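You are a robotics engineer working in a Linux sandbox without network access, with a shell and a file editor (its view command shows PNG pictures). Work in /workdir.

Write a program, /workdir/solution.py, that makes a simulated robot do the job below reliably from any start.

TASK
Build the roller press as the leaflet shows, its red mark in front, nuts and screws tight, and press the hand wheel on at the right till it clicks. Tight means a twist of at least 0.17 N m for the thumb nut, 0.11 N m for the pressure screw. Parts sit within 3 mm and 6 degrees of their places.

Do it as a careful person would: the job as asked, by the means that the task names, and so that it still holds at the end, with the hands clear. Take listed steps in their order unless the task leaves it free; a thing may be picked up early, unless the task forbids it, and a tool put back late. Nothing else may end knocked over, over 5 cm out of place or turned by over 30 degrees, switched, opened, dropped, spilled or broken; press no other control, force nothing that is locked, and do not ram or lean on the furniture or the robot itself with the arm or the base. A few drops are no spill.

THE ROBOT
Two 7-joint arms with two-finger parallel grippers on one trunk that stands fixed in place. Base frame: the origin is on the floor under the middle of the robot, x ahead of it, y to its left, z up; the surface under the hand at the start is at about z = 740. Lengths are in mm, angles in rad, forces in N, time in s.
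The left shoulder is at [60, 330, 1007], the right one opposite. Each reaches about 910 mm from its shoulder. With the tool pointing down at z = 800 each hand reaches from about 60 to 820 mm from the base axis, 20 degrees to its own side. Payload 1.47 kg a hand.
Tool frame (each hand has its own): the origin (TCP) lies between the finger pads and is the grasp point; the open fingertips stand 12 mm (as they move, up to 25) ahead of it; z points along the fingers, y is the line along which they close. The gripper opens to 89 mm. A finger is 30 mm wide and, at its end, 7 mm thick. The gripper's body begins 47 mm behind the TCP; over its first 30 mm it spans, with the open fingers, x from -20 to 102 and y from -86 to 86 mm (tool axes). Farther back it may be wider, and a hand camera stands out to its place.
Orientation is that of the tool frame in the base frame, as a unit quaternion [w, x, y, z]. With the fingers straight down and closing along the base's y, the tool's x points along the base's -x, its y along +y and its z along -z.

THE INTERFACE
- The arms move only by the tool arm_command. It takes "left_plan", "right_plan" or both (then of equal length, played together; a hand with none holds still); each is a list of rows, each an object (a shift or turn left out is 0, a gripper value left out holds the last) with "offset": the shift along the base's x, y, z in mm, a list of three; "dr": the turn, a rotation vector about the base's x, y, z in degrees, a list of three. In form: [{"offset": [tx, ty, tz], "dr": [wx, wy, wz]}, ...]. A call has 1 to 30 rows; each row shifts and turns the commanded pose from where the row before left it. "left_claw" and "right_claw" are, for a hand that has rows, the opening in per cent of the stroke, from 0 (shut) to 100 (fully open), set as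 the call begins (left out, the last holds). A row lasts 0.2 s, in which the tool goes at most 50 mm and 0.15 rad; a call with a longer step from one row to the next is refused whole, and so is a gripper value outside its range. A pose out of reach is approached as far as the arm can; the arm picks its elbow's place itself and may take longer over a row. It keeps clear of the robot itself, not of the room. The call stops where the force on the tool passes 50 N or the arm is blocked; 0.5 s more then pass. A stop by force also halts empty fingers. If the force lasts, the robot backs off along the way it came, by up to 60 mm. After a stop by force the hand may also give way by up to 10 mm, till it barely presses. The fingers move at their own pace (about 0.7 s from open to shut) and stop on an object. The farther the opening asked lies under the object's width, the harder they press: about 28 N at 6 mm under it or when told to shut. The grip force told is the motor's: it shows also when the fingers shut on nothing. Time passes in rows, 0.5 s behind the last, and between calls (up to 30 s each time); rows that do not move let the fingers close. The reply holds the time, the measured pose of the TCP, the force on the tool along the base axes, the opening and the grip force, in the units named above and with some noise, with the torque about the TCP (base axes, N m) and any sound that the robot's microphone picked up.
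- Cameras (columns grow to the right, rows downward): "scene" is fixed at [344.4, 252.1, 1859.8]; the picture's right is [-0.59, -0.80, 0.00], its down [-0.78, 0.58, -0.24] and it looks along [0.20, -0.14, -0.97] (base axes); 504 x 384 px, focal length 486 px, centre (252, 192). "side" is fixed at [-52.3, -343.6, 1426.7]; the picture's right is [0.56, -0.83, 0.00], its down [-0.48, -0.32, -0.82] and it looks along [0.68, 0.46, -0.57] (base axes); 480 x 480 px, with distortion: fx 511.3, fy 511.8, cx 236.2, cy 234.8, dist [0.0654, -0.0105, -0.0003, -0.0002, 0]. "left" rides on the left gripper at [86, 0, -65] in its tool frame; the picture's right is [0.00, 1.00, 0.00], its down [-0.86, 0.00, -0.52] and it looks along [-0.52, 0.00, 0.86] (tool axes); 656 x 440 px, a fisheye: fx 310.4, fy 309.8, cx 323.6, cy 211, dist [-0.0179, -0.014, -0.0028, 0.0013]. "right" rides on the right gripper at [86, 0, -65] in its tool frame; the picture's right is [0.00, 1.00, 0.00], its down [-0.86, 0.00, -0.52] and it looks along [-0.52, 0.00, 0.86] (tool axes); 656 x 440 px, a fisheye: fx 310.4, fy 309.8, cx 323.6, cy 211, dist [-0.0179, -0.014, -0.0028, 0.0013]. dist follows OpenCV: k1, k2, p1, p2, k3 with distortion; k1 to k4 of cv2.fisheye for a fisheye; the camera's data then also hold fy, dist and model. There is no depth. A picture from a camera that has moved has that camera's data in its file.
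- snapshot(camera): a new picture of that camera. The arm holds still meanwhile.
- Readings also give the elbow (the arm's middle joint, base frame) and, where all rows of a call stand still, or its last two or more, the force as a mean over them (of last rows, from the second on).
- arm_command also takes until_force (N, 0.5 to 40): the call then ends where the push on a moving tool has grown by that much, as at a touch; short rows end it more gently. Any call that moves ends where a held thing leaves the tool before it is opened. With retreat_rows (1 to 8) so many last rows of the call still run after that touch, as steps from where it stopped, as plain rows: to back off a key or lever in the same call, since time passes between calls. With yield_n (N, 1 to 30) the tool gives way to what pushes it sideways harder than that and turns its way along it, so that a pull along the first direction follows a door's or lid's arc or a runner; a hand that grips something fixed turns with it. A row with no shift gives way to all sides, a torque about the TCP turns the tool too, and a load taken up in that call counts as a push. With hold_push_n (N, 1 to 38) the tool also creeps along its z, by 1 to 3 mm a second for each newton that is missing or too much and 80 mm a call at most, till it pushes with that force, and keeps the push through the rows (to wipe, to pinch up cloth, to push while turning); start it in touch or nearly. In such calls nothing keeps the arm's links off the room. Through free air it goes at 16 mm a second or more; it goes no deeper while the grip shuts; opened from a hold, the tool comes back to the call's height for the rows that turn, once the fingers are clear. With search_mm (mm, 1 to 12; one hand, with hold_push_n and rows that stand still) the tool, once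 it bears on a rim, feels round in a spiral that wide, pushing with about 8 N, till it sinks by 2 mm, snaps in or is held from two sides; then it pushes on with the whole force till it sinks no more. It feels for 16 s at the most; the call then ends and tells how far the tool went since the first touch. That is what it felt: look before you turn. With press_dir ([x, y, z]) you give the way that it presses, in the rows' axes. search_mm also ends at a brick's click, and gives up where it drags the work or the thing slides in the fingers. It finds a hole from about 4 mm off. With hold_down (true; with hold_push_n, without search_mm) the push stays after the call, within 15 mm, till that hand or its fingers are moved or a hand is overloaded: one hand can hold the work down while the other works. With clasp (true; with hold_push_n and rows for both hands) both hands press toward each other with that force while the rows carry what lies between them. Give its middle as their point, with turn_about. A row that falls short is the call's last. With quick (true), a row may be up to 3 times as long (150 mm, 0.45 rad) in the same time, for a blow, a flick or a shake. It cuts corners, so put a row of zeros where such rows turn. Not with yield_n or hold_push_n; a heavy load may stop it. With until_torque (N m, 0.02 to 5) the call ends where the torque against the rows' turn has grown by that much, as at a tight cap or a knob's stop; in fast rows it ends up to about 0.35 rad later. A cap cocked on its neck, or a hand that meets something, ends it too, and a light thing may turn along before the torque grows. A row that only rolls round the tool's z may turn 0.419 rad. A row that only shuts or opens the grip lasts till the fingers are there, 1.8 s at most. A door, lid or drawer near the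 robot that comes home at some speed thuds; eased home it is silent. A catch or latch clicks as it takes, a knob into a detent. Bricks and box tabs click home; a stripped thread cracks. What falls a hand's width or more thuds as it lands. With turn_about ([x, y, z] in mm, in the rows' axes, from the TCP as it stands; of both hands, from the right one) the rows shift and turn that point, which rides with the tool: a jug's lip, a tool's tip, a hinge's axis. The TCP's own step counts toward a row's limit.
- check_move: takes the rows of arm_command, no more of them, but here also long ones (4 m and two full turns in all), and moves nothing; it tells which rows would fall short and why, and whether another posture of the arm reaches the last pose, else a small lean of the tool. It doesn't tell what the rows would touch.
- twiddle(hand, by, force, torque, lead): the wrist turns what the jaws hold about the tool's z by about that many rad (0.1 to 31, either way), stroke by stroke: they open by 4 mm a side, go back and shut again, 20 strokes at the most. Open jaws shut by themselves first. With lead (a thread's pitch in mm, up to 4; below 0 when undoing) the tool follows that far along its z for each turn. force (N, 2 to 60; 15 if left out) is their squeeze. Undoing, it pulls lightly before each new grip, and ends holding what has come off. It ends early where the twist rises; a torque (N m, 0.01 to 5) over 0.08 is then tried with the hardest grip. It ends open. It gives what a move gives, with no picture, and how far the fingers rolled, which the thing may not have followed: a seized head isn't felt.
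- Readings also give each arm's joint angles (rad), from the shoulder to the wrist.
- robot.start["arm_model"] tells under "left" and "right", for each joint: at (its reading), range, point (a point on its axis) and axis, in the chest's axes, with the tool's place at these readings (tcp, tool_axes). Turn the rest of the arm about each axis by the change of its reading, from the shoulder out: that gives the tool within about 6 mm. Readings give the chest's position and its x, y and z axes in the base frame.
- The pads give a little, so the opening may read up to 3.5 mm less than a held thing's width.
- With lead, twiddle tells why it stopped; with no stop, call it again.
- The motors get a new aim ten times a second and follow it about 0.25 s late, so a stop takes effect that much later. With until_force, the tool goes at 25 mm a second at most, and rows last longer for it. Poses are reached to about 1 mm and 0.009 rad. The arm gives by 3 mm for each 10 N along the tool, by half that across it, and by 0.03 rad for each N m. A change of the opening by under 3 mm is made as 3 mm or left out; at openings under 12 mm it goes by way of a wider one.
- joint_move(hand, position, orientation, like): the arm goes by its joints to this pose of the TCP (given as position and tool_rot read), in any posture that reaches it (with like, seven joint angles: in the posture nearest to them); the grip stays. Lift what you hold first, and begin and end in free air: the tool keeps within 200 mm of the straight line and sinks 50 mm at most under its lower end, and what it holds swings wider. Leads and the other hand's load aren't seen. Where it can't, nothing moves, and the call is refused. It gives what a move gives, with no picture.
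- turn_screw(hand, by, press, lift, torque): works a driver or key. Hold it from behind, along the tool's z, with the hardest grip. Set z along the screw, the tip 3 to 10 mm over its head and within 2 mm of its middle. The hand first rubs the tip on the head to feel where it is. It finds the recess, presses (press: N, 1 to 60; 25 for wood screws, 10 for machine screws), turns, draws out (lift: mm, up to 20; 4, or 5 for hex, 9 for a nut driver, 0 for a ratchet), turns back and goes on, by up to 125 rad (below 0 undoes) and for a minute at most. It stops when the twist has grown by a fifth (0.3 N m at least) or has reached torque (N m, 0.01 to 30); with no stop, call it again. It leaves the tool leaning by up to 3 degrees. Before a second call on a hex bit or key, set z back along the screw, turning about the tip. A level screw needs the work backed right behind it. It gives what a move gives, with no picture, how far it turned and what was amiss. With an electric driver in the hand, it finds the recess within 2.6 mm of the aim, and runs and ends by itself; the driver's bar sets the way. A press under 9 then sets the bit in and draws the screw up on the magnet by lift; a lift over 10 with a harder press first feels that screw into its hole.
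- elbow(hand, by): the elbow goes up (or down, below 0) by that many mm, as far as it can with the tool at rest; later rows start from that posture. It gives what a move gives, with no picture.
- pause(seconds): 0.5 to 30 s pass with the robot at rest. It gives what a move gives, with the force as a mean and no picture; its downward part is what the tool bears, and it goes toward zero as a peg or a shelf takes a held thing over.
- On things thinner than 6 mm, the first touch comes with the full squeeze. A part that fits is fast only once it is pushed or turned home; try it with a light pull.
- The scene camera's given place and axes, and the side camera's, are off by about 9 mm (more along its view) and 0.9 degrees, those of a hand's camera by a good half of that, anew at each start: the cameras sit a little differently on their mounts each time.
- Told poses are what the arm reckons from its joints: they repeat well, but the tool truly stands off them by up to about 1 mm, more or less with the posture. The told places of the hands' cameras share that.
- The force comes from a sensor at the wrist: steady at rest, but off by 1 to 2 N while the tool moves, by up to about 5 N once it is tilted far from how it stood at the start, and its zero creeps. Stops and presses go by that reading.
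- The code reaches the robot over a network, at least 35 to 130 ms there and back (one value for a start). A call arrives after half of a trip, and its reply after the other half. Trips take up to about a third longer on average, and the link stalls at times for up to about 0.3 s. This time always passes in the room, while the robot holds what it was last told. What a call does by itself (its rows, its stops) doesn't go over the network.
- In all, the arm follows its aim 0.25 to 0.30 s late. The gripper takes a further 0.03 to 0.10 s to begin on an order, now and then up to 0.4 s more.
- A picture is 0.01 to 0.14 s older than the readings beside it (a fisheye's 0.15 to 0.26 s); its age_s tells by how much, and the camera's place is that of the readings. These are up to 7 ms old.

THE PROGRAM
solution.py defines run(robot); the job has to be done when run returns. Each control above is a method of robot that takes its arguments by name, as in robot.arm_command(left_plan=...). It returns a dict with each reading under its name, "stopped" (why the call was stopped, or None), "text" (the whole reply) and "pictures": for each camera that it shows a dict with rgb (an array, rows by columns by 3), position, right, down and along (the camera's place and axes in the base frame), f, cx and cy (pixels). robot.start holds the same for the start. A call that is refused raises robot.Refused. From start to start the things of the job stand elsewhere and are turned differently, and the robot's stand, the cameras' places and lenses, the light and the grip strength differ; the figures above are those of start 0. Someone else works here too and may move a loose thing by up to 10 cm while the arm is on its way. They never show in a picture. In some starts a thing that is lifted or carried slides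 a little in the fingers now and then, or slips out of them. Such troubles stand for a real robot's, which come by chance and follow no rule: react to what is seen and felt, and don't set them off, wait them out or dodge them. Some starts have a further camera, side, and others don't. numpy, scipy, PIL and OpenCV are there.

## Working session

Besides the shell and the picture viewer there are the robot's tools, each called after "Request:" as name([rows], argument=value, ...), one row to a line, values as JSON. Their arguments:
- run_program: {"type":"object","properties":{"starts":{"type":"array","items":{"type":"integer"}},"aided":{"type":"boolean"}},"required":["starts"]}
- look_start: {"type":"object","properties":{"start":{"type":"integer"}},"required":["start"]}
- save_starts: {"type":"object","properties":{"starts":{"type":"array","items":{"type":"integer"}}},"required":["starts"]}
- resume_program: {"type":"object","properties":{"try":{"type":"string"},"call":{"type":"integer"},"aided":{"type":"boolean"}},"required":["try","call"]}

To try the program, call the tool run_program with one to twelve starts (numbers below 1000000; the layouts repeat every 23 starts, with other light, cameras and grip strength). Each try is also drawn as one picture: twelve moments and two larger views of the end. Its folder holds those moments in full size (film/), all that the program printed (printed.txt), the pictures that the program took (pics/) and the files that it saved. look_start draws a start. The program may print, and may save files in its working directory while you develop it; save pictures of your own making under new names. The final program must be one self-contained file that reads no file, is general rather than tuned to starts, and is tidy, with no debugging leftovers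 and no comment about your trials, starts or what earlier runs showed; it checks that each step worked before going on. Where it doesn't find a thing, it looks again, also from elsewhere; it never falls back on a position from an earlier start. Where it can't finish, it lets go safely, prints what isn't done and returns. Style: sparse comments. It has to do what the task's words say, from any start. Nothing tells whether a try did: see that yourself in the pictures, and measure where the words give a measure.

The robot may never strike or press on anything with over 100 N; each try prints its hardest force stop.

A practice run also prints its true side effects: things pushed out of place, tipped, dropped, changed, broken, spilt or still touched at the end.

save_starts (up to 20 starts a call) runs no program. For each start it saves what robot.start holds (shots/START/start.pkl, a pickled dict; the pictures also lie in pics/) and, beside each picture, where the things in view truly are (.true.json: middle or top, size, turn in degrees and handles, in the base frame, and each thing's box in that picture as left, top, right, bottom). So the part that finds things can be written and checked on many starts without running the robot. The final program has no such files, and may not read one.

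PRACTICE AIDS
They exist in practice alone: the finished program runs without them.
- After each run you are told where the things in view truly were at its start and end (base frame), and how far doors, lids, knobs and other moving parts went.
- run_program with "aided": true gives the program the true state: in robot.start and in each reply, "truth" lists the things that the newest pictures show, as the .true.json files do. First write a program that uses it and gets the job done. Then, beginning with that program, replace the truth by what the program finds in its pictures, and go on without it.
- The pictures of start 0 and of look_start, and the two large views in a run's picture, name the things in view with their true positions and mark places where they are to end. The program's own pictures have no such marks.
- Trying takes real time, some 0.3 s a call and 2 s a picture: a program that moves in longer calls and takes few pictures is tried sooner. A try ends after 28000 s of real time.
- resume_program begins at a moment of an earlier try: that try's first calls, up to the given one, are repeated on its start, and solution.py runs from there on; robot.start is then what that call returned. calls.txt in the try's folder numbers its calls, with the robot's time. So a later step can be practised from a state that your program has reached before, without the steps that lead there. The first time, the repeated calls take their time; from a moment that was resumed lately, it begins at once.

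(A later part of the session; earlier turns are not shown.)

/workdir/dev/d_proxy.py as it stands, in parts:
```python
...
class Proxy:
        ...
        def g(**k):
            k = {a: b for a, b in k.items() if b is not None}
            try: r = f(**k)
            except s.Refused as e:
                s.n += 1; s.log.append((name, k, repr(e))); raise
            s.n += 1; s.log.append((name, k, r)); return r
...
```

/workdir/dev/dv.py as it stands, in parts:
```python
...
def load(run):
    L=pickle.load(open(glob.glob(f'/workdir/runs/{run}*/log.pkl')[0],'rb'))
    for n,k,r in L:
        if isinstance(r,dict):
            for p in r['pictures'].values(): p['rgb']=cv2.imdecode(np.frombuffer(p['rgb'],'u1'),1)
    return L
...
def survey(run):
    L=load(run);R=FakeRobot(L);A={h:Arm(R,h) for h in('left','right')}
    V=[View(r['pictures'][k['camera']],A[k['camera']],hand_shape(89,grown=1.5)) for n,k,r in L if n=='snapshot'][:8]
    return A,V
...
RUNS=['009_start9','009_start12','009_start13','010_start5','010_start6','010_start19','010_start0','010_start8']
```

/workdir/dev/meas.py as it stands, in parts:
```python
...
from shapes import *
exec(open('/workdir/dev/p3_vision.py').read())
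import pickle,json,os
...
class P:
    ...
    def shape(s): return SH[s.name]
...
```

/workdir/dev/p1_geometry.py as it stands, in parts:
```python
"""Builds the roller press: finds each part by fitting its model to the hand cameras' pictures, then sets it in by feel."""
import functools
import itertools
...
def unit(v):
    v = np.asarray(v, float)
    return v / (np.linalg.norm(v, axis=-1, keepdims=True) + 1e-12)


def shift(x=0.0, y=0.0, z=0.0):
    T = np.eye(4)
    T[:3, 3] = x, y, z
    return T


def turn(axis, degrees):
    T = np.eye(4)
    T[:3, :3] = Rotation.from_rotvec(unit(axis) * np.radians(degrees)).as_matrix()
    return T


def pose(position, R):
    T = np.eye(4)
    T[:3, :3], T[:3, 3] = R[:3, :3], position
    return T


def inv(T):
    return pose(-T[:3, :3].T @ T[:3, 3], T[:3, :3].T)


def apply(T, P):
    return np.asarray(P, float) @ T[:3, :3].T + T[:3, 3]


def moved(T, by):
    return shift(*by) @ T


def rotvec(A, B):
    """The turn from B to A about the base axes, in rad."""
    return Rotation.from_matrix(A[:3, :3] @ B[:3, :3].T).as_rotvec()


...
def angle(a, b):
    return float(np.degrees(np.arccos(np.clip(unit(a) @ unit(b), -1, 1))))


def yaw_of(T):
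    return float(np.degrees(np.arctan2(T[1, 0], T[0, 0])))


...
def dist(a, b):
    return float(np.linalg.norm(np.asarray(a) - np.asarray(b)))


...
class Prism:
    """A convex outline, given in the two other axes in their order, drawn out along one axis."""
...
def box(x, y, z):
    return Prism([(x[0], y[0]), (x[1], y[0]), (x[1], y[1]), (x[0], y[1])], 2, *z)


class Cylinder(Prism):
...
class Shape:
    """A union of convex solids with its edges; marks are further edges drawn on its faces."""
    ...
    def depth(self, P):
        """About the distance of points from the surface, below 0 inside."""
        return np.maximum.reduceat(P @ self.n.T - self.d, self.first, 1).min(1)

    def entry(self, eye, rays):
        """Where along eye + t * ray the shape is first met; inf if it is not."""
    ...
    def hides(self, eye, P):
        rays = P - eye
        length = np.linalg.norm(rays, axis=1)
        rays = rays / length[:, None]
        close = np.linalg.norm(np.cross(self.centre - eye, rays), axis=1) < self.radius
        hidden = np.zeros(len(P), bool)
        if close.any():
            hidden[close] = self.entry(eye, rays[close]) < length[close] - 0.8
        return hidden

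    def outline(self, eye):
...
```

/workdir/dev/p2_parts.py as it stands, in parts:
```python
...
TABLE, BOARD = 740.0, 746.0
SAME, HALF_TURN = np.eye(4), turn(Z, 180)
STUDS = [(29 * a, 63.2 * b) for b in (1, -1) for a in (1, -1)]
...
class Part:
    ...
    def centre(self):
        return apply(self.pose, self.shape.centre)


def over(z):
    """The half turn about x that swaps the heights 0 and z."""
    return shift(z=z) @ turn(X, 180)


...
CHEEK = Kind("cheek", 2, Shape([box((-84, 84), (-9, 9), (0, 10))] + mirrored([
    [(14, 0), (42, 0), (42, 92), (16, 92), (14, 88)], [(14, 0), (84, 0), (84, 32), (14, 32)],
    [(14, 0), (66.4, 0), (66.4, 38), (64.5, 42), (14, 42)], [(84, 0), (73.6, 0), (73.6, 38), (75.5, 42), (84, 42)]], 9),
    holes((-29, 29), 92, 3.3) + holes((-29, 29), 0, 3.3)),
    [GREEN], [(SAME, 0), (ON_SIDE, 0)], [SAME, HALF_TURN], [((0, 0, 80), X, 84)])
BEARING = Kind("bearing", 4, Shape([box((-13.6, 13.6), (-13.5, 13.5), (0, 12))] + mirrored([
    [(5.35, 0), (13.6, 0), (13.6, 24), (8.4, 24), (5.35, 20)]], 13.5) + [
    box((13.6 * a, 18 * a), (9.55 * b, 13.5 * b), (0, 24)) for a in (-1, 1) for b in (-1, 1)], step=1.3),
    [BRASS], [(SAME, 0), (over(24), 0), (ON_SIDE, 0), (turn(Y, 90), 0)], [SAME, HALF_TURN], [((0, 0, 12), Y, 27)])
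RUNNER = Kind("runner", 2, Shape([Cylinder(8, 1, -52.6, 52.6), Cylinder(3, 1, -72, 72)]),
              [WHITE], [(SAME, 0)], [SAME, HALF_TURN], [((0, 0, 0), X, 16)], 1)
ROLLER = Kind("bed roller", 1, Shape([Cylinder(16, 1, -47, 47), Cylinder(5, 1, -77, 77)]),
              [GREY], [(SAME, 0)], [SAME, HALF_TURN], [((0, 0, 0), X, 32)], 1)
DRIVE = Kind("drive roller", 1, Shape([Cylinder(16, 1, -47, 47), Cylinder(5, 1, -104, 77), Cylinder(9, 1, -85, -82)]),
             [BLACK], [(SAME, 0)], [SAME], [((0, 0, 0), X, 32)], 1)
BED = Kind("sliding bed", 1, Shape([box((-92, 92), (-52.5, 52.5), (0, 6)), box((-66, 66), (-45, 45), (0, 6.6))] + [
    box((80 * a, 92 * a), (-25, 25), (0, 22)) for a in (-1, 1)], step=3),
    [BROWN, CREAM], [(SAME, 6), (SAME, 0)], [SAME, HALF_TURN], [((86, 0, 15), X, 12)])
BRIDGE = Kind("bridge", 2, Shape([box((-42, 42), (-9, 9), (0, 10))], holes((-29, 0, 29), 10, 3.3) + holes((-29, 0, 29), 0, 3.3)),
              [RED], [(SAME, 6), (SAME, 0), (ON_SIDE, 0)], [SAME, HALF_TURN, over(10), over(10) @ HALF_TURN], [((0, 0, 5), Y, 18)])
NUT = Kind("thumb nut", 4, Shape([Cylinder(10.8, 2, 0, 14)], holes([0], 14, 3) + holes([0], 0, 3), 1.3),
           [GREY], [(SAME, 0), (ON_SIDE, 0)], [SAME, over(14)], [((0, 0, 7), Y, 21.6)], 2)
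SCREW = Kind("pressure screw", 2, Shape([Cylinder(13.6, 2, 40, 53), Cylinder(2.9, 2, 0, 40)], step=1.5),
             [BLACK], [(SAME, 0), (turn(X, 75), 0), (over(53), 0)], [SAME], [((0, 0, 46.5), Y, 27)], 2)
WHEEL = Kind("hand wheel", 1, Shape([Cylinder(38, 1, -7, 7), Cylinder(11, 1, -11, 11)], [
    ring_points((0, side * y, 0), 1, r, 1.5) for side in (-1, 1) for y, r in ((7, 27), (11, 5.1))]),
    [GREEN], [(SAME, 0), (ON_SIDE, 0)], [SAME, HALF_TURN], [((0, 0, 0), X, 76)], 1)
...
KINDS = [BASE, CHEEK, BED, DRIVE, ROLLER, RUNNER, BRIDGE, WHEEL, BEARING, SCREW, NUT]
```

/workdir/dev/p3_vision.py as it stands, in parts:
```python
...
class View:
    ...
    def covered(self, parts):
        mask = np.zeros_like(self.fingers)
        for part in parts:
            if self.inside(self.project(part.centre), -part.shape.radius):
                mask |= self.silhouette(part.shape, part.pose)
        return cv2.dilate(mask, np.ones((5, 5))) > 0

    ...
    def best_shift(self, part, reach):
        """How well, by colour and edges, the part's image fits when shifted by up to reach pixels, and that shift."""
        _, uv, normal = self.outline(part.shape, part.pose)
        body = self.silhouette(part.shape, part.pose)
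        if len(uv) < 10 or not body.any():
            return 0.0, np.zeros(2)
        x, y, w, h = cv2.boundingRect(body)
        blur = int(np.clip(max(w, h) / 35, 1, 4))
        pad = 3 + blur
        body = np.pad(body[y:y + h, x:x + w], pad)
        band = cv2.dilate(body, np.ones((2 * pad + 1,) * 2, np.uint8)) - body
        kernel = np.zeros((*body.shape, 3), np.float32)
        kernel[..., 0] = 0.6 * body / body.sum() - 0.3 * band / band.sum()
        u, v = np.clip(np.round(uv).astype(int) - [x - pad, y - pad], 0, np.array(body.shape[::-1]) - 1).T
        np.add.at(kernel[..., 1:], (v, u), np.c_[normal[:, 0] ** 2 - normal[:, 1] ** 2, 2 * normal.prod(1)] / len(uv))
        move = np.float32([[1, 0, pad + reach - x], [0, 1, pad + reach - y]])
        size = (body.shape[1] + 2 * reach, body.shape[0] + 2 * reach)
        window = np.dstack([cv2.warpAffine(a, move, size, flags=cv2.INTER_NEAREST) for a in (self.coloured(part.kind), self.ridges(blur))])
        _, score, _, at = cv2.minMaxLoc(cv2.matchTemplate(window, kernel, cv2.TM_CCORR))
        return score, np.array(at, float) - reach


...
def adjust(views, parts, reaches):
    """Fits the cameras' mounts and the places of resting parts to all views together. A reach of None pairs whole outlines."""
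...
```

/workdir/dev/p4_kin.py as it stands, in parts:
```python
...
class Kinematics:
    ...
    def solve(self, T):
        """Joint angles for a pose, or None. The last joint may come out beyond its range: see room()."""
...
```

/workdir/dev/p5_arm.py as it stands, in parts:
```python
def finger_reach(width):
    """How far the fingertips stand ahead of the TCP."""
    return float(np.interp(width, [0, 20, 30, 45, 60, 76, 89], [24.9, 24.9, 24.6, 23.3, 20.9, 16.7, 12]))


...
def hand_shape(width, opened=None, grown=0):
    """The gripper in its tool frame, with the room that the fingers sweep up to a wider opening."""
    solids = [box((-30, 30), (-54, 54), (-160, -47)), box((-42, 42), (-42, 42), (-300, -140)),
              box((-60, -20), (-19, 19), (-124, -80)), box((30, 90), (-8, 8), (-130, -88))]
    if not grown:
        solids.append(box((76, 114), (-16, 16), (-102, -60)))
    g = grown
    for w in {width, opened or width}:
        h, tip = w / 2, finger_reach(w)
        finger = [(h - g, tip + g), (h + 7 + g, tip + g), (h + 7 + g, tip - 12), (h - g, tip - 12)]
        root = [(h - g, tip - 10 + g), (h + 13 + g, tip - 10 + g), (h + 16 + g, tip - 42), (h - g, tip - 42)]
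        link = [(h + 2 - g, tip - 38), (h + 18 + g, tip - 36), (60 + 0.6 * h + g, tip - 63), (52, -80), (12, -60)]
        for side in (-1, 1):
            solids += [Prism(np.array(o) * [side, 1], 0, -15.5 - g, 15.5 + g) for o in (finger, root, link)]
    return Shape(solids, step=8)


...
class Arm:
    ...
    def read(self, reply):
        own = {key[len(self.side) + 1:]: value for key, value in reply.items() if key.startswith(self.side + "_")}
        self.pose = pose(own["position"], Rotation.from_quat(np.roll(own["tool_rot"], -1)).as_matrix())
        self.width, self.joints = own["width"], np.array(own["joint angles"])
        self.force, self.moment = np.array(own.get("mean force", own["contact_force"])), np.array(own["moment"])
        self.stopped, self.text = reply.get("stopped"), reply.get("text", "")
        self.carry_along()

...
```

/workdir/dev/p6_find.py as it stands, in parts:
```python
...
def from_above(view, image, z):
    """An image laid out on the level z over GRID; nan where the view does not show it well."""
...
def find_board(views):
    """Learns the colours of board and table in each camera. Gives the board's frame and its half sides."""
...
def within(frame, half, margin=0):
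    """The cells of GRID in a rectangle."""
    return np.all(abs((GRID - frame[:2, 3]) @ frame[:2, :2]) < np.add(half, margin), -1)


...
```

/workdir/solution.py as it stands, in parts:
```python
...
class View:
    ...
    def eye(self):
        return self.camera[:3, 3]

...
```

```bash
cd /workdir/dev && python - <<'E'
s=open('p1_geometry.py').read()
s=s.replace('''        rays = P - eye
        length = np.linalg.norm(rays, axis=1)
        rays = rays / length[:, None]
        close = np.linalg.norm(np.cross(self.centre - eye, rays), axis=1) < self.radius
        hidden = np.zeros(len(P), bool)
        if close.any():
            hidden[close] = self.entry(eye, rays[close]) < length[close] - 0.8
        return hidden
''','''        rays, ahead = P - eye, self.centre - eye
        length = np.sqrt(np.einsum("ij,ij->i", rays, rays))
        hidden = ahead @ ahead - (rays @ ahead / length) ** 2 < self.radius ** 2
        if hidden.any():
            hidden[hidden] = self.entry(eye, rays[hidden] / length[hidden, None]) < length[hidden] - 0.8
        return hidden
''')
s=s.replace('''    return v / (np.linalg.norm(v, axis=-1, keepdims=True) + 1e-12)''','''    return v / (np.sqrt((v * v).sum(-1, keepdims=True)) + 1e-12)''')
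s=s.replace('''    return pose(-T[:3, :3].T @ T[:3, 3], T[:3, :3].T)''','''    return np.linalg.inv(T)''')
open('p1_geometry.py','w').write(s)
s=open('p3_vision.py').read()
s=s.replace('''        _, score, _, at = cv2.minMaxLoc(cv2.matchTemplate(window, kernel, cv2.TM_CCORR))
        return score, np.array(at, float) - reach
''','''        window, kernel = (cv2.resize(a, None, fx=1 / blur, fy=1 / blur, interpolation=cv2.INTER_AREA) for a in (window, kernel))
        _, score, _, at = cv2.minMaxLoc(cv2.matchTemplate(window, kernel, cv2.TM_CCORR))
        return score * blur ** 2, np.array(at, float) * blur - reach
''').replace("        pad = 3 + blur\n","        pad = 3 + blur\n")
open('p3_vision.py','w').write(s)
E
export OMP_NUM_THREADS=1 OPENBLAS_NUM_THREADS=1; (python t3.py 0123 > o1.txt 2>&1 & python t3.py 4567 > o2.txt 2>&1; wait; cat o1.txt o2.txt | sed 's/\[array.*//g; s/ e[01]\.[0-9]\/-\?[01] t0//g')
```

```text
009_start9 40 [165.18 441.1 ] 21 
   base q0.69 | cheek q0.75 | cheek q0.85 | slidin q0.87 e1.2/-1 t5 | drive  q0.72 | bed ro q0.77 | runner q0.62 | runner q0.57 | bridge q0.92 e0.9/0 t1 | bridge q0.93 | hand w q0.77 [ 746.4 -296.9  784. ] t0 | bearin q0.72 e1.4/0 t180 | bearin q0.67 | bearin q0.70 e1.3/0 t180 | bearin q0.64 e2.1/-1 t0 | pressu q0.76 [ 518.7 -263.6  772.5] t0 | pressu q0.81 [ 508.8 -315.9  759.9] t88 | thumb  q0.80 [ 516.3 -149.6  753. ] t0 | thumb  q0.78 [ 517.4 -202.6  753. ] t0 | thumb  q0.79 | thumb  q0.81
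009_start12 39 [164. 438.] 21 
   base q0.78 | cheek q0.72 | cheek q0.84 | slidin q0.85 e0.8/-0 t5 | drive  q0.75 | bed ro q0.82 | runner q0.59 | runner q0.59 | bridge q0.94 e1.3/-0 t1 | bridge q0.94 | hand w q0.78 [ 716.7 -254.2  784. ] t0 | bearin q0.74 | bearin q0.74 e0.8/-0 t180 | bearin q0.66 | bearin q0.69 e0.9/0 t180 | pressu q0.73 [ 489.1 -276.2  772.5] t0 | pressu q0.75 [ 489.3 -216.1  772.5] t0 | thumb  q0.79 [ 500.2 -159.   753. ] t0 | thumb  q0.78 [504.2 -98.8 753. ] t0 | thumb  q0.82 | thumb  q0.82
009_start13 40 [172. 440.] 21 
   base q0.80 | cheek q0.83 | cheek q0.86 | slidin q0.89 | drive  q0.69 e0.9/-0 t1 | bed ro q0.79 | runner q0.57 | runner q0.61 | bridge q0.90 | bridge q0.91 | hand w q0.71 [ 817.7 -352.8  784.1] t0 | bearin q0.80 e1.2/-0 t180 | bearin q0.83 e1.3/0 t180 | bearin q0.71 | bearin q0.73 | pressu q0.74 [ 590.8 -315.3  772.5] t0 | pressu q0.79 [ 590.7 -375.8  772.5] t0 | thumb  q0.82 | thumb  q0.79 [ 590.7 -254.1  753. ] t0 | thumb  q0.82 [ 590.7 -201.1  753. ] t0 | thumb  q0.81
010_start5 37 [164. 442.] 21 
   base q0.77 | cheek q0.78 | cheek q0.84 | slidin q0.84 e1.3/-0 t7 | drive  q0.70 | bed ro q0.74 | runner q0.60 | runner q0.56 | bridge q0.92 e1.0/-0 t1 | bridge q0.94 e1.1/0 t1 | hand w q0.73 [ 746.9 -343.6  784. ] t0 | bearin q0.74 e0.3/-0 t180 | bearin q0.69 e0.1/-0 t180 | bearin q0.73 | bearin q0.69 | pressu q0.68 [ 519.6 -366.3  772.5] t0 | pressu q0.80 [ 543.8 -302.6  755.7] t75 | thumb  q0.78 | thumb  q0.78 [ 519.7 -191.6  753. ] t0 | thumb  q0.82 [ 537.7 -242.6  753. ] t0 | thumb  q0.79
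wider bearing
010_start6 47 [164. 448.] 21 
   base q0.77 | cheek q0.77 | cheek q0.85 | slidin q0.85 e0.7/-0 t4 | drive  q0.64 | bed ro q0.74 | runner q0.59 | runner q0.59 | bridge q0.80 e1.2/-0 t1 | bridge q0.87 | hand w q0.69 [ 717.4 -254.4  783.9] t0 | bearin q0.71 e0.8/-0 t180 | bearin q0.66 e0.9/0 t180 | bearin q0.61 e7.0/59 t90 | pressu q0.67 [ 488.7 -276.1  772.5] t0 | pressu q0.61 [ 489.  -215.9  772.5] t0 | thumb  q0.64 [ 500.2 -154.6  753. ] t0 | thumb  q0.66 [ 489.4 -101.6  753. ] t0 | thumb  q0.77 | thumb  q0.66 | bearin q0.71 e0.6/-1 t10
010_start19 29 [165.58 440.85] 21 
   base q0.74 | cheek q0.82 | cheek q0.80 | slidin q0.86 e2.0/-0 t5 | drive  q0.52 e1.0/-0 t4 | bed ro q0.62 | runner q0.50 | runner q0.49 | bridge q0.75 e1.0/0 t1 | bridge q0.85 e1.2/0 t2 | hand w q0.65 [ 780.9 -208.2  783.9] t0 | bearin q0.74 | bearin q0.76 e1.7/-0 t180 | bearin q0.70 e1.3/1 t180 | bearin q0.76 e2.1/0 t0 | pressu q0.72 [ 553.2 -227.5  772.5] t0 | pressu q0.67 [ 564.3 -138.8  755.6] t75 | thumb  q0.64 [556.2 -53.  753. ] t0 | thumb  q0.65 | thumb  q0.66 [ 555.3 -106.2  753. ] t0 | thumb  q0.68
010_start0 40 [167.34 441.95] 21 
   base q0.76 | cheek q0.83 | cheek q0.75 | slidin q0.83 e1.4/0 t5 | drive  q0.63 | bed ro q0.75 | runner q0.63 | runner q0.63 | bridge q0.86 | bridge q0.92 | hand w q0.70 [ 715.5 -209.   784. ] t0 | bearin q0.72 | bearin q0.69 e1.4/-0 t180 | bearin q0.72 | bearin q0.65 e2.0/-0 t180 | pressu q0.72 [ 488.1 -226.4  772.5] t0 | pressu q0.57 [ 464.4 -156.7  755.7] t75 | thumb  q0.62 [ 490.7 -105.3  753. ] t0 | thumb  q0.70 | thumb  q0.62 [491.8 -52.7 753. ] t0 | thumb  q0.67
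010_start8 47 [166. 440.] 21 
   base q0.78 | cheek q0.81 | cheek q0.82 | slidin q0.83 e2.2/-0 t0 | drive  q0.66 | bed ro q0.76 | runner q0.55 | runner q0.56 | bridge q0.87 | bridge q0.89 e0.9/-0 t2 | hand w q0.71 [ 716.2 -153.1  784. ] t0 | bearin q0.70 | bearin q0.64 e2.5/0 t180 | bearin q0.64 e2.8/-0 t180 | bearin q0.78 e3.0/0 t0 | pressu q0.70 [ 489.3 -114.5  772.5] t0 | pressu q0.75 [ 512.3 -190.1  759.2] t89 | thumb  q0.77 | thumb  q0.79 | thumb  q0.76 [489.3 -53.5 753. ] t0 | thumb  q0.79 [488.8  -1.1 753. ] t0
```

View /workdir/s8.png

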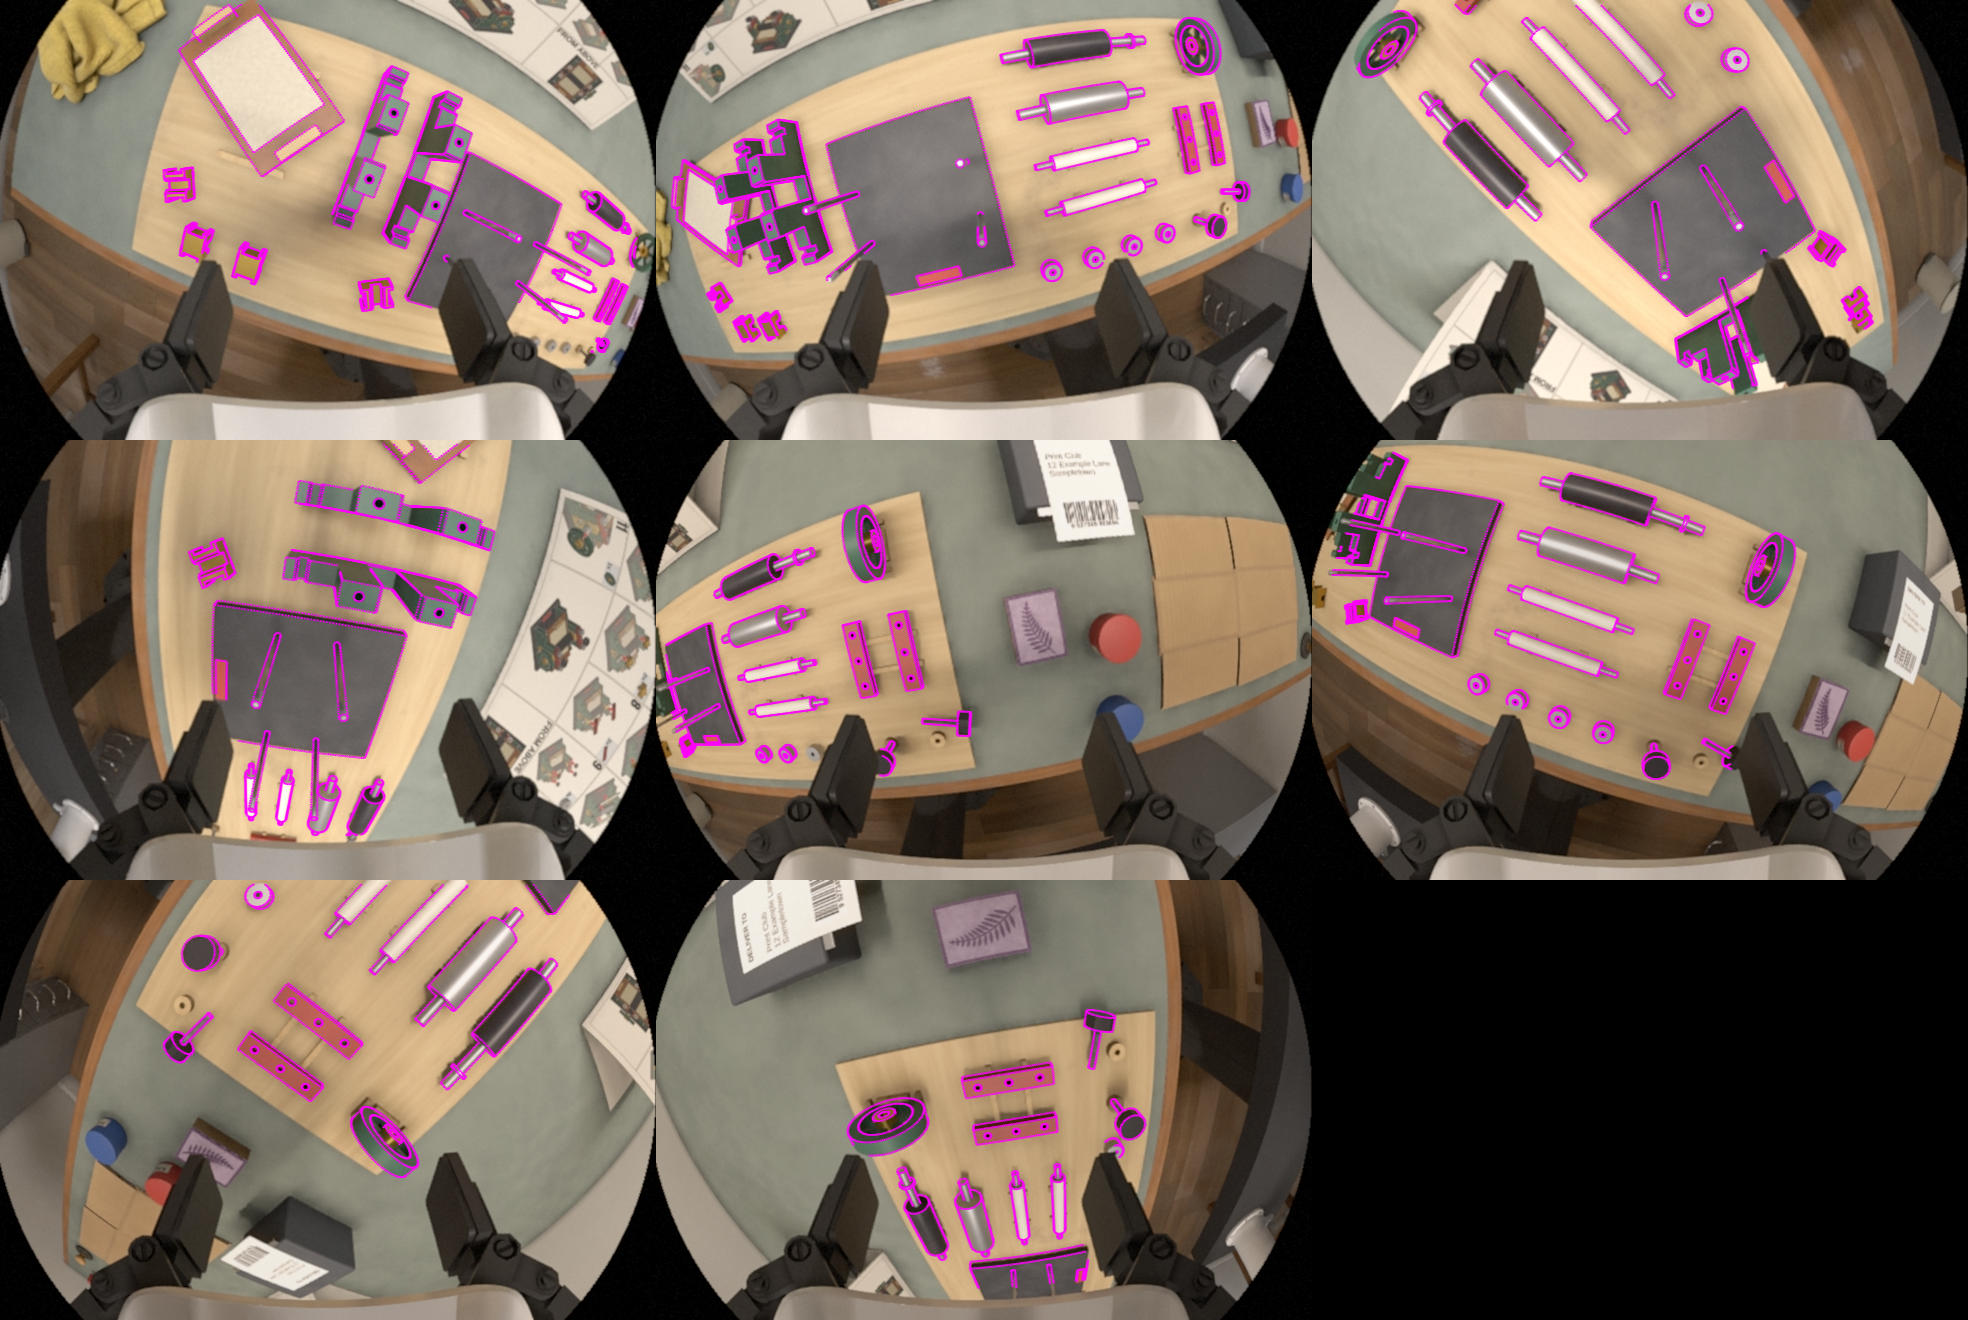

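```bash
cd /workdir/dev && python - <<'E'
s=open('p5_arm.py').read()
a=s.index("    solids = [box((-30, 30)");b=s.index("    if not grown:")
s=s[:a]+'''    solids = [Prism([(-21, -47), (21, -47), (23, -80), (35, -160), (-35, -160), (-23, -80)], 1, -54, 54),
              Cylinder(42, 2, -300, -150), box((-60, -20), (-19, 19), (-124, -80)), box((30, 90), (-8, 8), (-130, -88))]
'''+s[b:]
open('p5_arm.py','w').write(s)
E
cat > p7_plan.py <<'E'


# ---------------------------------------------------------------- choosing grasps

class Fixture:
    """Something that stays where it is and must not be touched."""

    def __init__(self, solid, T):
        self.shape, self.pose, self.centre = Shape([solid], step=100), T, apply(T, solid.ends.mean((0, 1)))


def surroundings(frame, half):
    """The board and the table, and the room kept free for what stands behind and beside the board."""
    (a, b), low = half, TABLE - BOARD
    return [Fixture(solid, frame) for solid in (
        box((-a, a), (-b, b), (-40, 0)), box((-a - 60, 600), (-900, 900), (-40, low)),
        Prism([(a + 45, low), (a + 400, low), (a + 400, 300), (a + 215, 300)], 1, -900, 900),
        box((-a, 600), (b + 50, 900), (low, 80)), box((-a, 600), (-900, -b - 50), (low, 110)))]


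def clearance(shape, T, obstacles):
    """About the least distance of a shape from the obstacles, up to 30."""
    least, middle = 30.0, apply(T, shape.centre)
    for o in obstacles:
        if dist(middle, o.centre) < shape.radius + o.shape.radius + least:
            across = inv(o.pose) @ T
            for points, other in ((apply(across, shape.skin), o.shape), (apply(inv(across), o.shape.skin), shape)):
                near = np.all((points > other.lo - least) & (points < other.hi + least), 1)
                if near.any():
                    least = min(least, other.depth(points[near]).min())
    return least


def likenesses(kind, T):
    """All poses in which a part looks as it does at T."""
    if kind.round_axis is None:
        return [T @ twin for twin in kind.twins]
    own, axis = np.eye(3)[kind.round_axis], T[:3, kind.round_axis]
    level = unit(np.cross(axis, Z)) if abs(axis[2]) < 0.9 else X
    spin = np.degrees(np.arctan2(np.cross(T[:3, 0], level) @ axis, T[:3, 0] @ level))
    return [T @ turn(own, spin + a) @ twin for twin in kind.twins for a in range(0, 360, 15)]


def nearest_likeness(kind, T, to):
    """The pose that looks like T and is least turned from the other."""
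    best = min((T @ twin for twin in kind.twins),
               key=lambda L: np.linalg.norm(rotvec(L, to)) if kind.round_axis is None else
               angle(L[:3, kind.round_axis], to[:3, kind.round_axis]))
    if kind.round_axis is None:
        return best
    a, b = to[:3, kind.round_axis], best[:3, kind.round_axis]
    return pose(best[:3, 3], turn(np.cross(a, b), angle(a, b)) @ to)


@functools.lru_cache(None)
def grips(kind):
    """For each direction of the tool on the part: the width, and its poses there with their costs, the best first."""
    families = []
    pad = np.stack(np.meshgrid(np.arange(-14.0, 15, 2), 0.0, np.arange(-35.0, 0, 2)), -1).reshape(-1, 3)
    for middle, closing, width in kind.pinches:
        tip, hand, found = finger_reach(width), hand_shape(round(min(width + 8, 89))), []
        for y, degrees in itertools.product((closing, -closing), range(0, 360, 15)):
            z = apply(turn(closing, degrees), -Z)
            R, poses = np.array([np.cross(y, z), y, z]).T, []
            for bite, slide in itertools.product((13, 10, 7, 4, 1, -2, -5), (0, -6, 6, -11, 11)):
                G = pose(middle + R @ [slide, 0, bite - tip], R)
                touching = [apply(G, pad + [0, side * (width / 2 - 0.8), tip]) for side in (-1, 1)]
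                touching = min((P[kind.shape.depth(P) < 0] for P in touching), key=len)
                if len(touching) >= 14 and clearance(hand, G, [Part(kind, SAME)]) > 1.5:
                    poses.append((len(touching), abs((touching.mean(0) - middle) @ R[:, 0]), abs(slide), G))
            found.append(poses)
        most = max(p[0] for poses in found for p in poses)
        families += [(width, sorted(((2 * (1 - n / most) + 0.08 * off + 0.02 * slide, G) for n, off, slide, G in poses),
                                    key=lambda p: p[0])) for poses in found if poses]
    return families


@dataclasses.dataclass
class Goal:
    """Where a part is to go: it comes in along way from entry mm off, and may be let fall for the last drop mm."""
    pose: np.ndarray
    entry: float = 0.0
    drop: float = 0.0
    way: np.ndarray = dataclasses.field(default_factory=lambda: -Z)
    lean: float = 50.0


@dataclasses.dataclass
class Plan:
    cost: float
    arm: Arm
    take: np.ndarray
    leave: np.ndarray
    width: float
    opening: float
    drop: float


def reach_cost(arm, T, by):
    room = min(arm.kinematics.room(arm.kinematics.solve(P)) for P in (T, moved(T, by)))
    return 4 * max(0.35 - room, 0) if room > 0.08 else np.inf


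def plan_move(part, goal, arms, obstacles, limit=np.inf):
    """The best way to take a part and bring it to its goal with one hand, or None."""
    kind, ends, options = part.kind, (likenesses(part.kind, part.pose), likenesses(part.kind, goal.pose)), []
    others = [o for o in obstacles if o is not part]
    floor = Fixture(box((-150, 150), (-150, 150), (-30, 0)), shift(*part.centre[:2], apply(part.pose, part.shape.corners)[:, 2].min()))
    raised = [floor] * bool(kind is BRIDGE)
    for family, (width, poses) in enumerate(grips(kind)):
        leans = [[angle((P @ poses[0][1])[:3, 2], -Z) for P in end] for end in ends]
        for (i, a), (j, b) in itertools.product(*[[(i, a) for i, a in enumerate(L) if a < most] for L, most in zip(leans, (62, goal.lean))]):
            options.append(((a / 30) ** 2 + (b / 24) ** 2 + poses[0][0], family, i, j))

    @functools.lru_cache(None)
    def reaching(arm, family, end, i):
        by = -goal.way * (goal.entry + 12) if end else 55 * Z
        return reach_cost(arm, ends[end][i] @ grips(kind)[family][1][0][1], by)

    @functools.lru_cache(None)
    def taking(family, i, k):
        width, poses = grips(kind)[family]
        T = ends[0][i] @ poses[k][1]
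        for extra in (14, 7):
            hand = hand_shape(round(width), round(min(width + extra, 89)))
            gap = clearance(hand, T, others + raised)
            if gap > 0.7 and clearance(hand, moved(T, 25 * Z), others) > 0.7:
                return 0.3 * max(3 - gap, 0) + 0.5 * (extra < 10), min(width + extra, 89)
        return np.inf, 0

    @functools.lru_cache(None)
    def leaving(family, j, k):
        width, poses = grips(kind)[family]
        T, hand = ends[1][j] @ poses[k][1], hand_shape(round(width), round(min(width + 7, 89)))
        for drop in np.arange(0, goal.drop + 1, 2):
            gap = clearance(hand, moved(T, -drop * goal.way), others)
            if gap > 1 and all(clearance(hand, moved(T, -d * goal.way), others) > 1 for d in (drop + 20, drop + 45)):
                return 0.3 * max(3 - gap, 0) + 0.1 * drop, drop
        return np.inf, 0

    best = None
    for least, family, i, j in sorted(options):
        width, poses = grips(kind)[family]
        for arm in arms:
            if least >= limit:
                return best
            base = least - poses[0][0] + reaching(arm, family, 1, j)
            base += reaching(arm, family, 0, i) if base < limit else 0
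            for k, (cost, G) in enumerate(poses):
                if base + cost >= limit:
                    break
                take, opening = taking(family, i, k)
                leave, drop = leaving(family, j, k) if np.isfinite(take) else (0, 0)
                if base + cost + take + leave < limit:
                    limit = base + cost + take + leave
                    best = Plan(limit, arm, inv(part.pose) @ ends[0][i] @ G, ends[1][j] @ G, width, opening, drop)
    return best
E
sed -i 's/^import functools/import dataclasses\nimport functools/' p1_geometry.py
cat >> p2_parts.py <<'E'

# The leaflet's steps: what goes where in the press, how far from there it enters its guides, and how far it may fall.
SIDES = (63.2, -63.2)
STEPS = [*[(CHEEK, shift(0, y, 14), 112, 0) for y in SIDES[::-1]],
         *[(BEARING, shift(0, y, 24), 82, 6) for y in SIDES],
         *[(RUNNER, shift(x, 0, 49), 10, 0) for x in (70, -70)],
         (ROLLER, shift(0, 0, 41), 12, 0),
         (BED, shift(0, 0, 57), 49, 0),
         (DRIVE, shift(0, 0, 79.6), 31, 0),
         *[(BEARING, shift(0, y, 72.6) @ over(24), 33.4, 14) for y in SIDES],
         *[(BRIDGE, shift(0, y, 106), 20, 0) for y in SIDES],
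         *[(NUT, shift(x, y, 116), 10, 0) for x, y in STUDS],
         *[(SCREW, shift(0, y, 96.6), 19.4, 0) for y in SIDES],
         (WHEEL, shift(0, -96, 79.6), 19, 0)]
E
cat > t6.py <<'E'
from dv import *
t=time.time();print([(k.name,len(grips(k))) for k in KINDS],time.time()-t)
for run in [RUNS[int(i)] for i in sys.argv[1]]:
    A,V=survey(run);lay=pickle.load(open('lay%s.pkl'%run[9:],'rb'));B,half=lay[-2:];half=np.array([165,435])
    P=[Part([k for k in KINDS if k.name==n][0],T) for n,T in lay[:-2]];base=P[0]
    if abs(yaw_of(base.pose))>15: base.pose=B
    S=surroundings(B,half);o=[]
    for kind,seat,entry,drop in STEPS:
        t=time.time();g=Goal(base.pose@seat,entry,drop)
        if kind is WHEEL: g.way=base.pose[:3,1];g.lean=70
        if kind in(NUT,SCREW): g.pose=moved(g.pose,entry*Z);g.entry=0
        best=None;free=[p for p in P if p.kind is kind and p.seat is None];bp=free[0]
        for p in free:
            r=plan_move(p,g,list(A.values()),P+S,best.cost if best else 14)
            if r: best,bp=r,p
        if best: o.append('%s %s c%.1f %d/%d d%d %.0fs'%(kind.name[:7],best.arm.side[0],best.cost,angle((bp.pose@best.take)[:3,2],-Z),angle(best.leave[:3,2],-Z),best.drop,time.time()-t))
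        else: o.append('%s NONE %.0fs'%(kind.name[:7],time.time()-t))
        bp.seat=seat;bp.pose=base.pose@seat
    print(run,' | '.join(o),flush=True)
E
export OMP_NUM_THREADS=1 OPENBLAS_NUM_THREADS=1; (timeout 550 python t6.py 02 > o1.txt 2>&1 & timeout 550 python t6.py 57 > o2.txt 2>&1; wait; cat o1.txt o2.txt)
```

```text
[('base', 0), ('cheek', 42), ('sliding bed', 26), ('drive roller', 44), ('bed roller', 44), ('runner', 48), ('bridge', 48), ('hand wheel', 48), ('bearing', 48), ('pressure screw', 48), ('thumb nut', 48)] 9.934636116027832
009_start9 cheek l c0.6 0/0 d0 0s | cheek l c0.6 0/0 d0 0s | bearing l c1.4 0/0 d2 1s | bearing l c9.5 45/45 d6 4s | runner l c0.4 0/0 d0 0s | runner r c0.4 0/0 d0 0s | bed rol r c0.6 0/0 d0 1s | sliding l c0.0 4/0 d0 0s | drive r r c1.0 15/15 d0 0s | bearing l c2.5 0/0 d8 13s | bearing l c2.2 0/0 d12 4s | bridge r c2.7 14/15 d0 2s | bridge r c1.2 0/0 d0 0s | thumb n l c0.5 0/0 d0 24s | thumb n l c0.5 0/0 d0 19s | thumb n l c0.5 0/0 d0 11s | thumb n r c0.5 0/0 d0 7s | pressur r c0.9 14/15 d0 0s | pressur l c5.7 57/30 d0 1s | hand wh r c0.1 0/0 d0 1s
009_start13 cheek l c1.9 15/15 d0 0s | cheek l c3.6 30/29 d0 0s | bearing l c1.4 0/0 d2 2s | bearing l c1.4 0/0 d2 1s | runner r c0.8 0/15 d0 1s | runner r c0.4 0/0 d0 0s | bed rol r c0.6 15/0 d0 1s | sliding l c0.0 0/0 d0 0s | drive r r c2.5 30/0 d0 1s | bearing l c2.2 0/0 d12 9s | bearing l c2.2 0/0 d12 6s | bridge r c1.4 0/0 d0 1s | bridge r c1.2 0/0 d0 0s | thumb n l c1.5 0/0 d0 131s | thumb n r c0.5 0/0 d0 22s | thumb n r c0.5 0/0 d0 11s | thumb n r c2.0 14/14 d0 62s | pressur r c0.6 0/0 d0 1s | pressur r c0.0 0/0 d0 0s | hand wh r c0.4 15/0 d0 0s
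[('base', 0), ('cheek', 42), ('sliding bed', 26), ('drive roller', 44), ('bed roller', 44), ('runner', 48), ('bridge', 48), ('hand wheel', 48), ('bearing', 48), ('pressure screw', 48), ('thumb nut', 48)] 9.365314483642578
010_start19 cheek l c0.6 0/0 d0 0s | cheek l c0.6 0/0 d0 0s | bearing l c1.4 0/0 d2 1s | bearing NONE 3s | runner l c0.7 0/0 d0 1s | runner r c0.8 0/15 d0 1s | bed rol l c1.1 15/0 d0 1s | sliding l c0.0 4/0 d0 0s | drive r r c4.2 21/21 d0 4s | bearing l c2.2 0/0 d12 3s | bearing NONE 0s | bridge l c4.9 30/29 d0 2s | bridge r c3.7 15/14 d0 2s | thumb n l c0.5 0/0 d0 26s | thumb n l c0.5 0/0 d0 18s | thumb n l c0.5 0/0 d0 10s | thumb n l c0.5 0/0 d0 6s | pressur l c0.9 14/14 d0 0s | pressur r c4.2 45/29 d0 1s | hand wh r c0.8 15/15 d0 1s
010_start8 cheek l c0.6 0/0 d0 0s | cheek l c0.6 0/0 d0 0s | bearing l c1.4 0/0 d2 1s | bearing l c1.4 0/0 d2 1s | runner l c0.4 0/0 d0 0s | runner l c0.4 0/0 d0 0s | bed rol l c0.3 0/0 d0 0s | sliding l c0.0 0/0 d0 0s | drive r l c0.6 15/0 d0 0s | bearing l c2.2 0/0 d12 6s | bearing l c2.2 0/0 d12 5s | bridge l c1.5 1/0 d0 2s | bridge l c2.6 15/14 d0 2s | thumb n l c0.5 0/0 d0 21s | thumb n l c0.5 0/0 d0 18s | thumb n l c0.5 0/0 d0 12s | thumb n l c0.5 0/0 d0 4s | pressur l c0.0 0/0 d0 0s | pressur NONE 4s | hand wh r c0.5 0/15 d0 0s
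```

```bash
cd /workdir/dev && python - <<'E'
s=open('p7_plan.py').read()
a=s.index("def surroundings(");b=s.index("def clearance(")
s=s[:a]+'''def surroundings(frame, half, views, parts):
    """The board, the table, the leaflet's room behind the board, and boxes round whatever lies beside it."""
    (a, b), low = half, TABLE - BOARD
    solids = [box((-a, a), (-b, b), (-40, 0)), box((-a - 60, 600), (-900, 900), (-40, low)),
              Prism([(a + 45, low), (a + 400, low), (a + 400, 300), (a + 215, 300)], 1, -900, 900)]
    maps = np.array([from_above(v, np.where(v.covered(parts)[..., None], np.nan, v.tint - v.arm.table), TABLE) for v in views])
    bare = np.all(abs(maps) < [0.07, 0.12, 0.9], -1).any(0)
    beside = within(frame, (a - 5, b + 200)) & ~within(frame, half, 12)
    labels, count = ndimage.label(ndimage.binary_opening(beside & ~bare & np.isfinite(maps[..., 0]).any(0), iterations=3))
    for label in range(1, count + 1):
        x, y = ((GRID[labels == label] - frame[:2, 3]) @ frame[:2, :2]).T
        solids.append(box((x.min() - 6, x.max() + 6), (y.min() - 6, y.max() + 6), (low, 90)))
    return [Fixture(solid, frame) for solid in solids]


'''+s[b:]
s=s.replace("for twin in kind.twins for a in range(0, 360, 15)]","for twin in kind.twins for a in range(0, 360, 15 if abs(axis[2]) < 0.9 else 30)]")
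s=s.replace('''            R, poses = np.array([np.cross(y, z), y, z]).T, []
''','''            R, poses = np.array([np.cross(y, z), y, z]).T, []
            alike = [L @ pose(middle, R) for L in likenesses(kind, SAME)]
            if any(np.allclose(L, T, atol=0.01) for L in alike for T in tried):
                continue
            tried.append(pose(middle, R))
''').replace("    families = []\n","    families, tried = [], []\n")
a=s.index("def plan_move(")
s=s[:a]+'''def plan_move(part, goal, arms, obstacles, limit=np.inf):
    """The best way to take a part and bring it to its goal with one hand, or None."""
    kind, others = part.kind, [o for o in obstacles if o is not part]
    bottom = apply(part.pose, part.shape.corners)[:, 2].min()
    under = [Fixture(box((-60, 60), (-60, 60), (-30, 0)), shift(*part.centre[:2], bottom))] * (kind is BRIDGE)

    def taking(T, width):
        for extra in (14, 7):
            hand = hand_shape(round(width), round(min(width + extra, 89)))
            gap = clearance(hand, T, others + under)
            if gap > 0.7 and clearance(hand, moved(T, 25 * Z), others) > 0.7:
                return 0.3 * max(3 - gap, 0) + 0.5 * (extra < 10), min(width + extra, 89)
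        return np.inf, 0

    def leaving(T, width):
        hand = hand_shape(round(width), round(min(width + 7, 89)))
        for drop in np.arange(0, goal.drop + 1, 2):
            gap = clearance(hand, moved(T, -drop * goal.way), others)
            if gap > 1 and all(clearance(hand, moved(T, -d * goal.way), others) > 1 for d in (drop + 20, drop + 45)):
                return 0.3 * max(3 - gap, 0) + 0.1 * drop, drop
        return np.inf, 0

    class End:
        """One end of the move for one direction of the tool on the part."""

        def __init__(self, T, G, most, scale, by, judge):
            leans = [(angle((L @ G)[:3, 2], -Z), L) for L in likenesses(kind, T)]
            self.ways = sorted((((a / scale) ** 2, L) for a, L in leans if a < most), key=lambda w: w[0])
            self.least = self.ways[0][0] if self.ways else np.inf
            self.reach = functools.lru_cache(None)(lambda arm, i: reach_cost(arm, self.ways[i][1] @ G, by))
            self.judge = judge

        def best(self, arm, G, width, limit):
            found = np.inf, None, 0
            for i, (lean, L) in enumerate(self.ways):
                if lean < limit and lean + self.reach(arm, i) < limit:
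                    cost, detail = self.judge(L @ G, width)
                    if lean + self.reach(arm, i) + cost < limit:
                        found = lean + self.reach(arm, i) + cost, L @ G, detail
                        limit = found[0] - 0.15
            return found

    options = [(End(part.pose, poses[0][1], 62, 30, 55 * Z, taking),
                End(goal.pose, poses[0][1], goal.lean, 24, -goal.way * (goal.entry + 12), leaving), width, poses)
               for width, poses in grips(kind)]
    best = None
    for start, end, width, poses in sorted(options, key=lambda o: o[0].least + o[1].least):
        for (cost, G), arm in itertools.product(poses, arms):
            first, take, opening = start.best(arm, G, width, limit - cost - end.least)
            second, leave, drop = end.best(arm, G, width, limit - cost - first)
            if cost + first + second < limit:
                best = Plan(cost + first + second, arm, inv(part.pose) @ take, leave, width, opening, drop)
                limit = best.cost - 0.1
    return best
'''
open('p7_plan.py','w').write(s)
s=open('t6.py').read()
s=s.replace("    if abs(yaw_of","    find_board(V);adjust(V,[p for p in P if p.kind in(BASE,CHEEK,DRIVE,ROLLER,BRIDGE)],[None,5,3,2]);S=surroundings(B,half,V,P);print([(s.shape.lo[:2].round().tolist(),s.shape.hi[:2].round().tolist()) for s in S[3:]])\n    if abs(yaw_of").replace("S=surroundings(B,half);o=[]","o=[]")
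open('t6.py','w').write(s)
E
export OMP_NUM_THREADS=1 OPENBLAS_NUM_THREADS=1; (timeout 550 python t6.py 014 > o1.txt 2>&1 & timeout 550 python t6.py 536 > o2.txt 2>&1; wait; cat o1.txt o2.txt | sed 's/ 0s//g; s/ d0//g; s/ 0\/0//g')
```

```text
[('base', 0), ('cheek', 21), ('sliding bed', 26), ('drive roller', 22), ('bed roller', 11), ('runner', 12), ('bridge', 12), ('hand wheel', 12), ('bearing', 24), ('pressure screw', 24), ('thumb nut', 12)] 7.329827308654785
[([-95.0, -641.0], [-35.0, -592.0]), ([-86.0, -589.0], [6.0, -504.0]), ([-15.0, 484.0], [165.0, 641.0]), ([49.0, -635.0], [166.0, -539.0])]
009_start9 cheek l c0.6 | cheek l c0.6 | bearing l c1.4 d2 1s | bearing l c1.4 d2 | runner l c0.4 1s | runner r c0.4 | bed rol r c0.6 | sliding l c0.0 4/0 | drive r r c1.0 15/15 | bearing l c2.5 d8 6s | bearing l c2.2 d12 2s | bridge r c2.8 15/15 1s | bridge r c1.2 | thumb n l c0.6 6s | thumb n l c0.6 3s | thumb n l c0.6 2s | thumb n r c0.6 1s | pressur l c0.9 15/15 | pressur l c5.7 57/30 | hand wh r c0.1 1s
[([-162.0, -640.0], [-106.0, -592.0]), ([-66.0, -640.0], [-2.0, -592.0]), ([-54.0, -584.0], [34.0, -504.0]), ([-6.0, 492.0], [162.0, 640.0]), ([78.0, -612.0], [162.0, -532.0])]
009_start12 cheek l c0.6 | cheek l c0.6 | bearing l c1.4 d2 | bearing l c1.4 d2 | runner l c0.4 | runner l c0.4 | bed rol l c0.6 15/0 | sliding l c0.0 4/0 | drive r r c1.1 15/15 | bearing l c2.5 d14 5s | bearing l c2.2 d12 3s | bridge l c3.7 15/15 2s | bridge r c1.2 | thumb n l c0.6 6s | thumb n l c0.6 4s | thumb n l c0.6 2s | thumb n l c0.6 1s | pressur l c0.1 | pressur r c0.0 | hand wh r c0.1
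[([-158.0, -638.0], [-106.0, -598.0]), ([-62.0, -638.0], [-2.0, -598.0]), ([-54.0, -590.0], [34.0, -510.0]), ([-10.0, 486.0], [162.0, 638.0]), ([98.0, -602.0], [146.0, -542.0])]
010_start6 cheek l c0.6 | cheek l c0.6 | bearing l c7.8 44/44 3s | bearing l c7.8 36/44 d6 2s | runner l c0.4 | runner l c0.4 | bed rol l c0.7 15/0 | sliding l c0.0 4/0 | drive r r c1.1 15/15 | bearing l c2.2 d12 4s | bearing l c2.2 d12 3s | bridge l c3.8 15/14 2s | bridge r c1.2 | thumb n l c0.6 7s | thumb n l c0.6 4s | thumb n l c0.6 3s | thumb n l c0.6 1s | pressur l c0.1 | pressur r c0.1 | hand wh r c0.1
[('base', 0), ('cheek', 21), ('sliding bed', 26), ('drive roller', 22), ('bed roller', 11), ('runner', 12), ('bridge', 12), ('hand wheel', 12), ('bearing', 24), ('pressure screw', 24), ('thumb nut', 12)] 6.128949165344238
[([-163.0, -640.0], [-115.0, -592.0]), ([-75.0, -639.0], [-11.0, -587.0]), ([-60.0, -579.0], [28.0, -502.0]), ([-34.0, 507.0], [91.0, 639.0]), ([88.0, -593.0], [152.0, -529.0])]
010_start19 cheek l c0.6 | cheek l c0.6 | bearing l c1.4 d2 | bearing l c1.4 d2 | runner l c0.7 1s | runner r c0.8 0/15 | bed rol l c1.1 15/0 | sliding l c0.0 4/0 | drive r r c4.4 21/21 3s | bearing l c2.2 d12 2s | bearing l c2.2 d12 2s | bridge l c4.9 30/29 3s | bridge r c3.8 15/14 1s | thumb n l c0.6 6s | thumb n l c0.6 4s | thumb n l c0.6 2s | thumb n l c0.6 1s | pressur l c0.9 14/14 | pressur r c4.2 45/29 | hand wh r c0.8 15/15
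[([-86.0, -640.0], [-34.0, -604.0]), ([-82.0, -604.0], [6.0, -516.0]), ([-38.0, 480.0], [162.0, 640.0]), ([50.0, -640.0], [162.0, -544.0])]
010_start5 cheek l c1.0 | cheek l c0.6 | bearing l c1.4 d2 1s | bearing l c1.4 d2 | runner r c0.8 0/15 1s | runner r c0.4 | bed rol r c0.3 | sliding l c0.1 7/0 | drive r r c0.7 15/0 | bearing l c2.5 d8 6s | bearing l c2.2 d12 2s | bridge r c2.7 15/15 1s | bridge r c1.2 | thumb n l c0.6 5s | thumb n l c0.6 4s | thumb n r c0.6 2s | thumb n l c0.6 2s | pressur r c0.9 14/15 | pressur r c4.2 44/30 | hand wh r c0.1
[([-145.0, -638.0], [-97.0, -590.0]), ([-166.0, 441.0], [158.0, 641.0]), ([-57.0, -640.0], [7.0, -588.0]), ([-47.0, -576.0], [41.0, -499.0]), ([123.0, -640.0], [163.0, -584.0])]
010_start0 cheek l c0.6 | cheek l c0.6 | bearing l c1.4 d2 | bearing l c1.4 | runner l c0.4 1s | runner l c0.4 | bed rol l c0.6 15/0 | sliding l c0.0 5/0 | drive r l c1.2 15/0 | bearing l c2.2 d12 3s | bearing l c2.2 d12 2s | bridge l c2.7 15/14 2s | bridge r c2.7 15/14 1s | thumb n l c0.6 6s | thumb n l c0.6 4s | thumb n l c0.6 4s | thumb n l c0.6 2s | pressur l c0.6 | pressur l c4.1 44/29 4s | hand wh r c0.1
```

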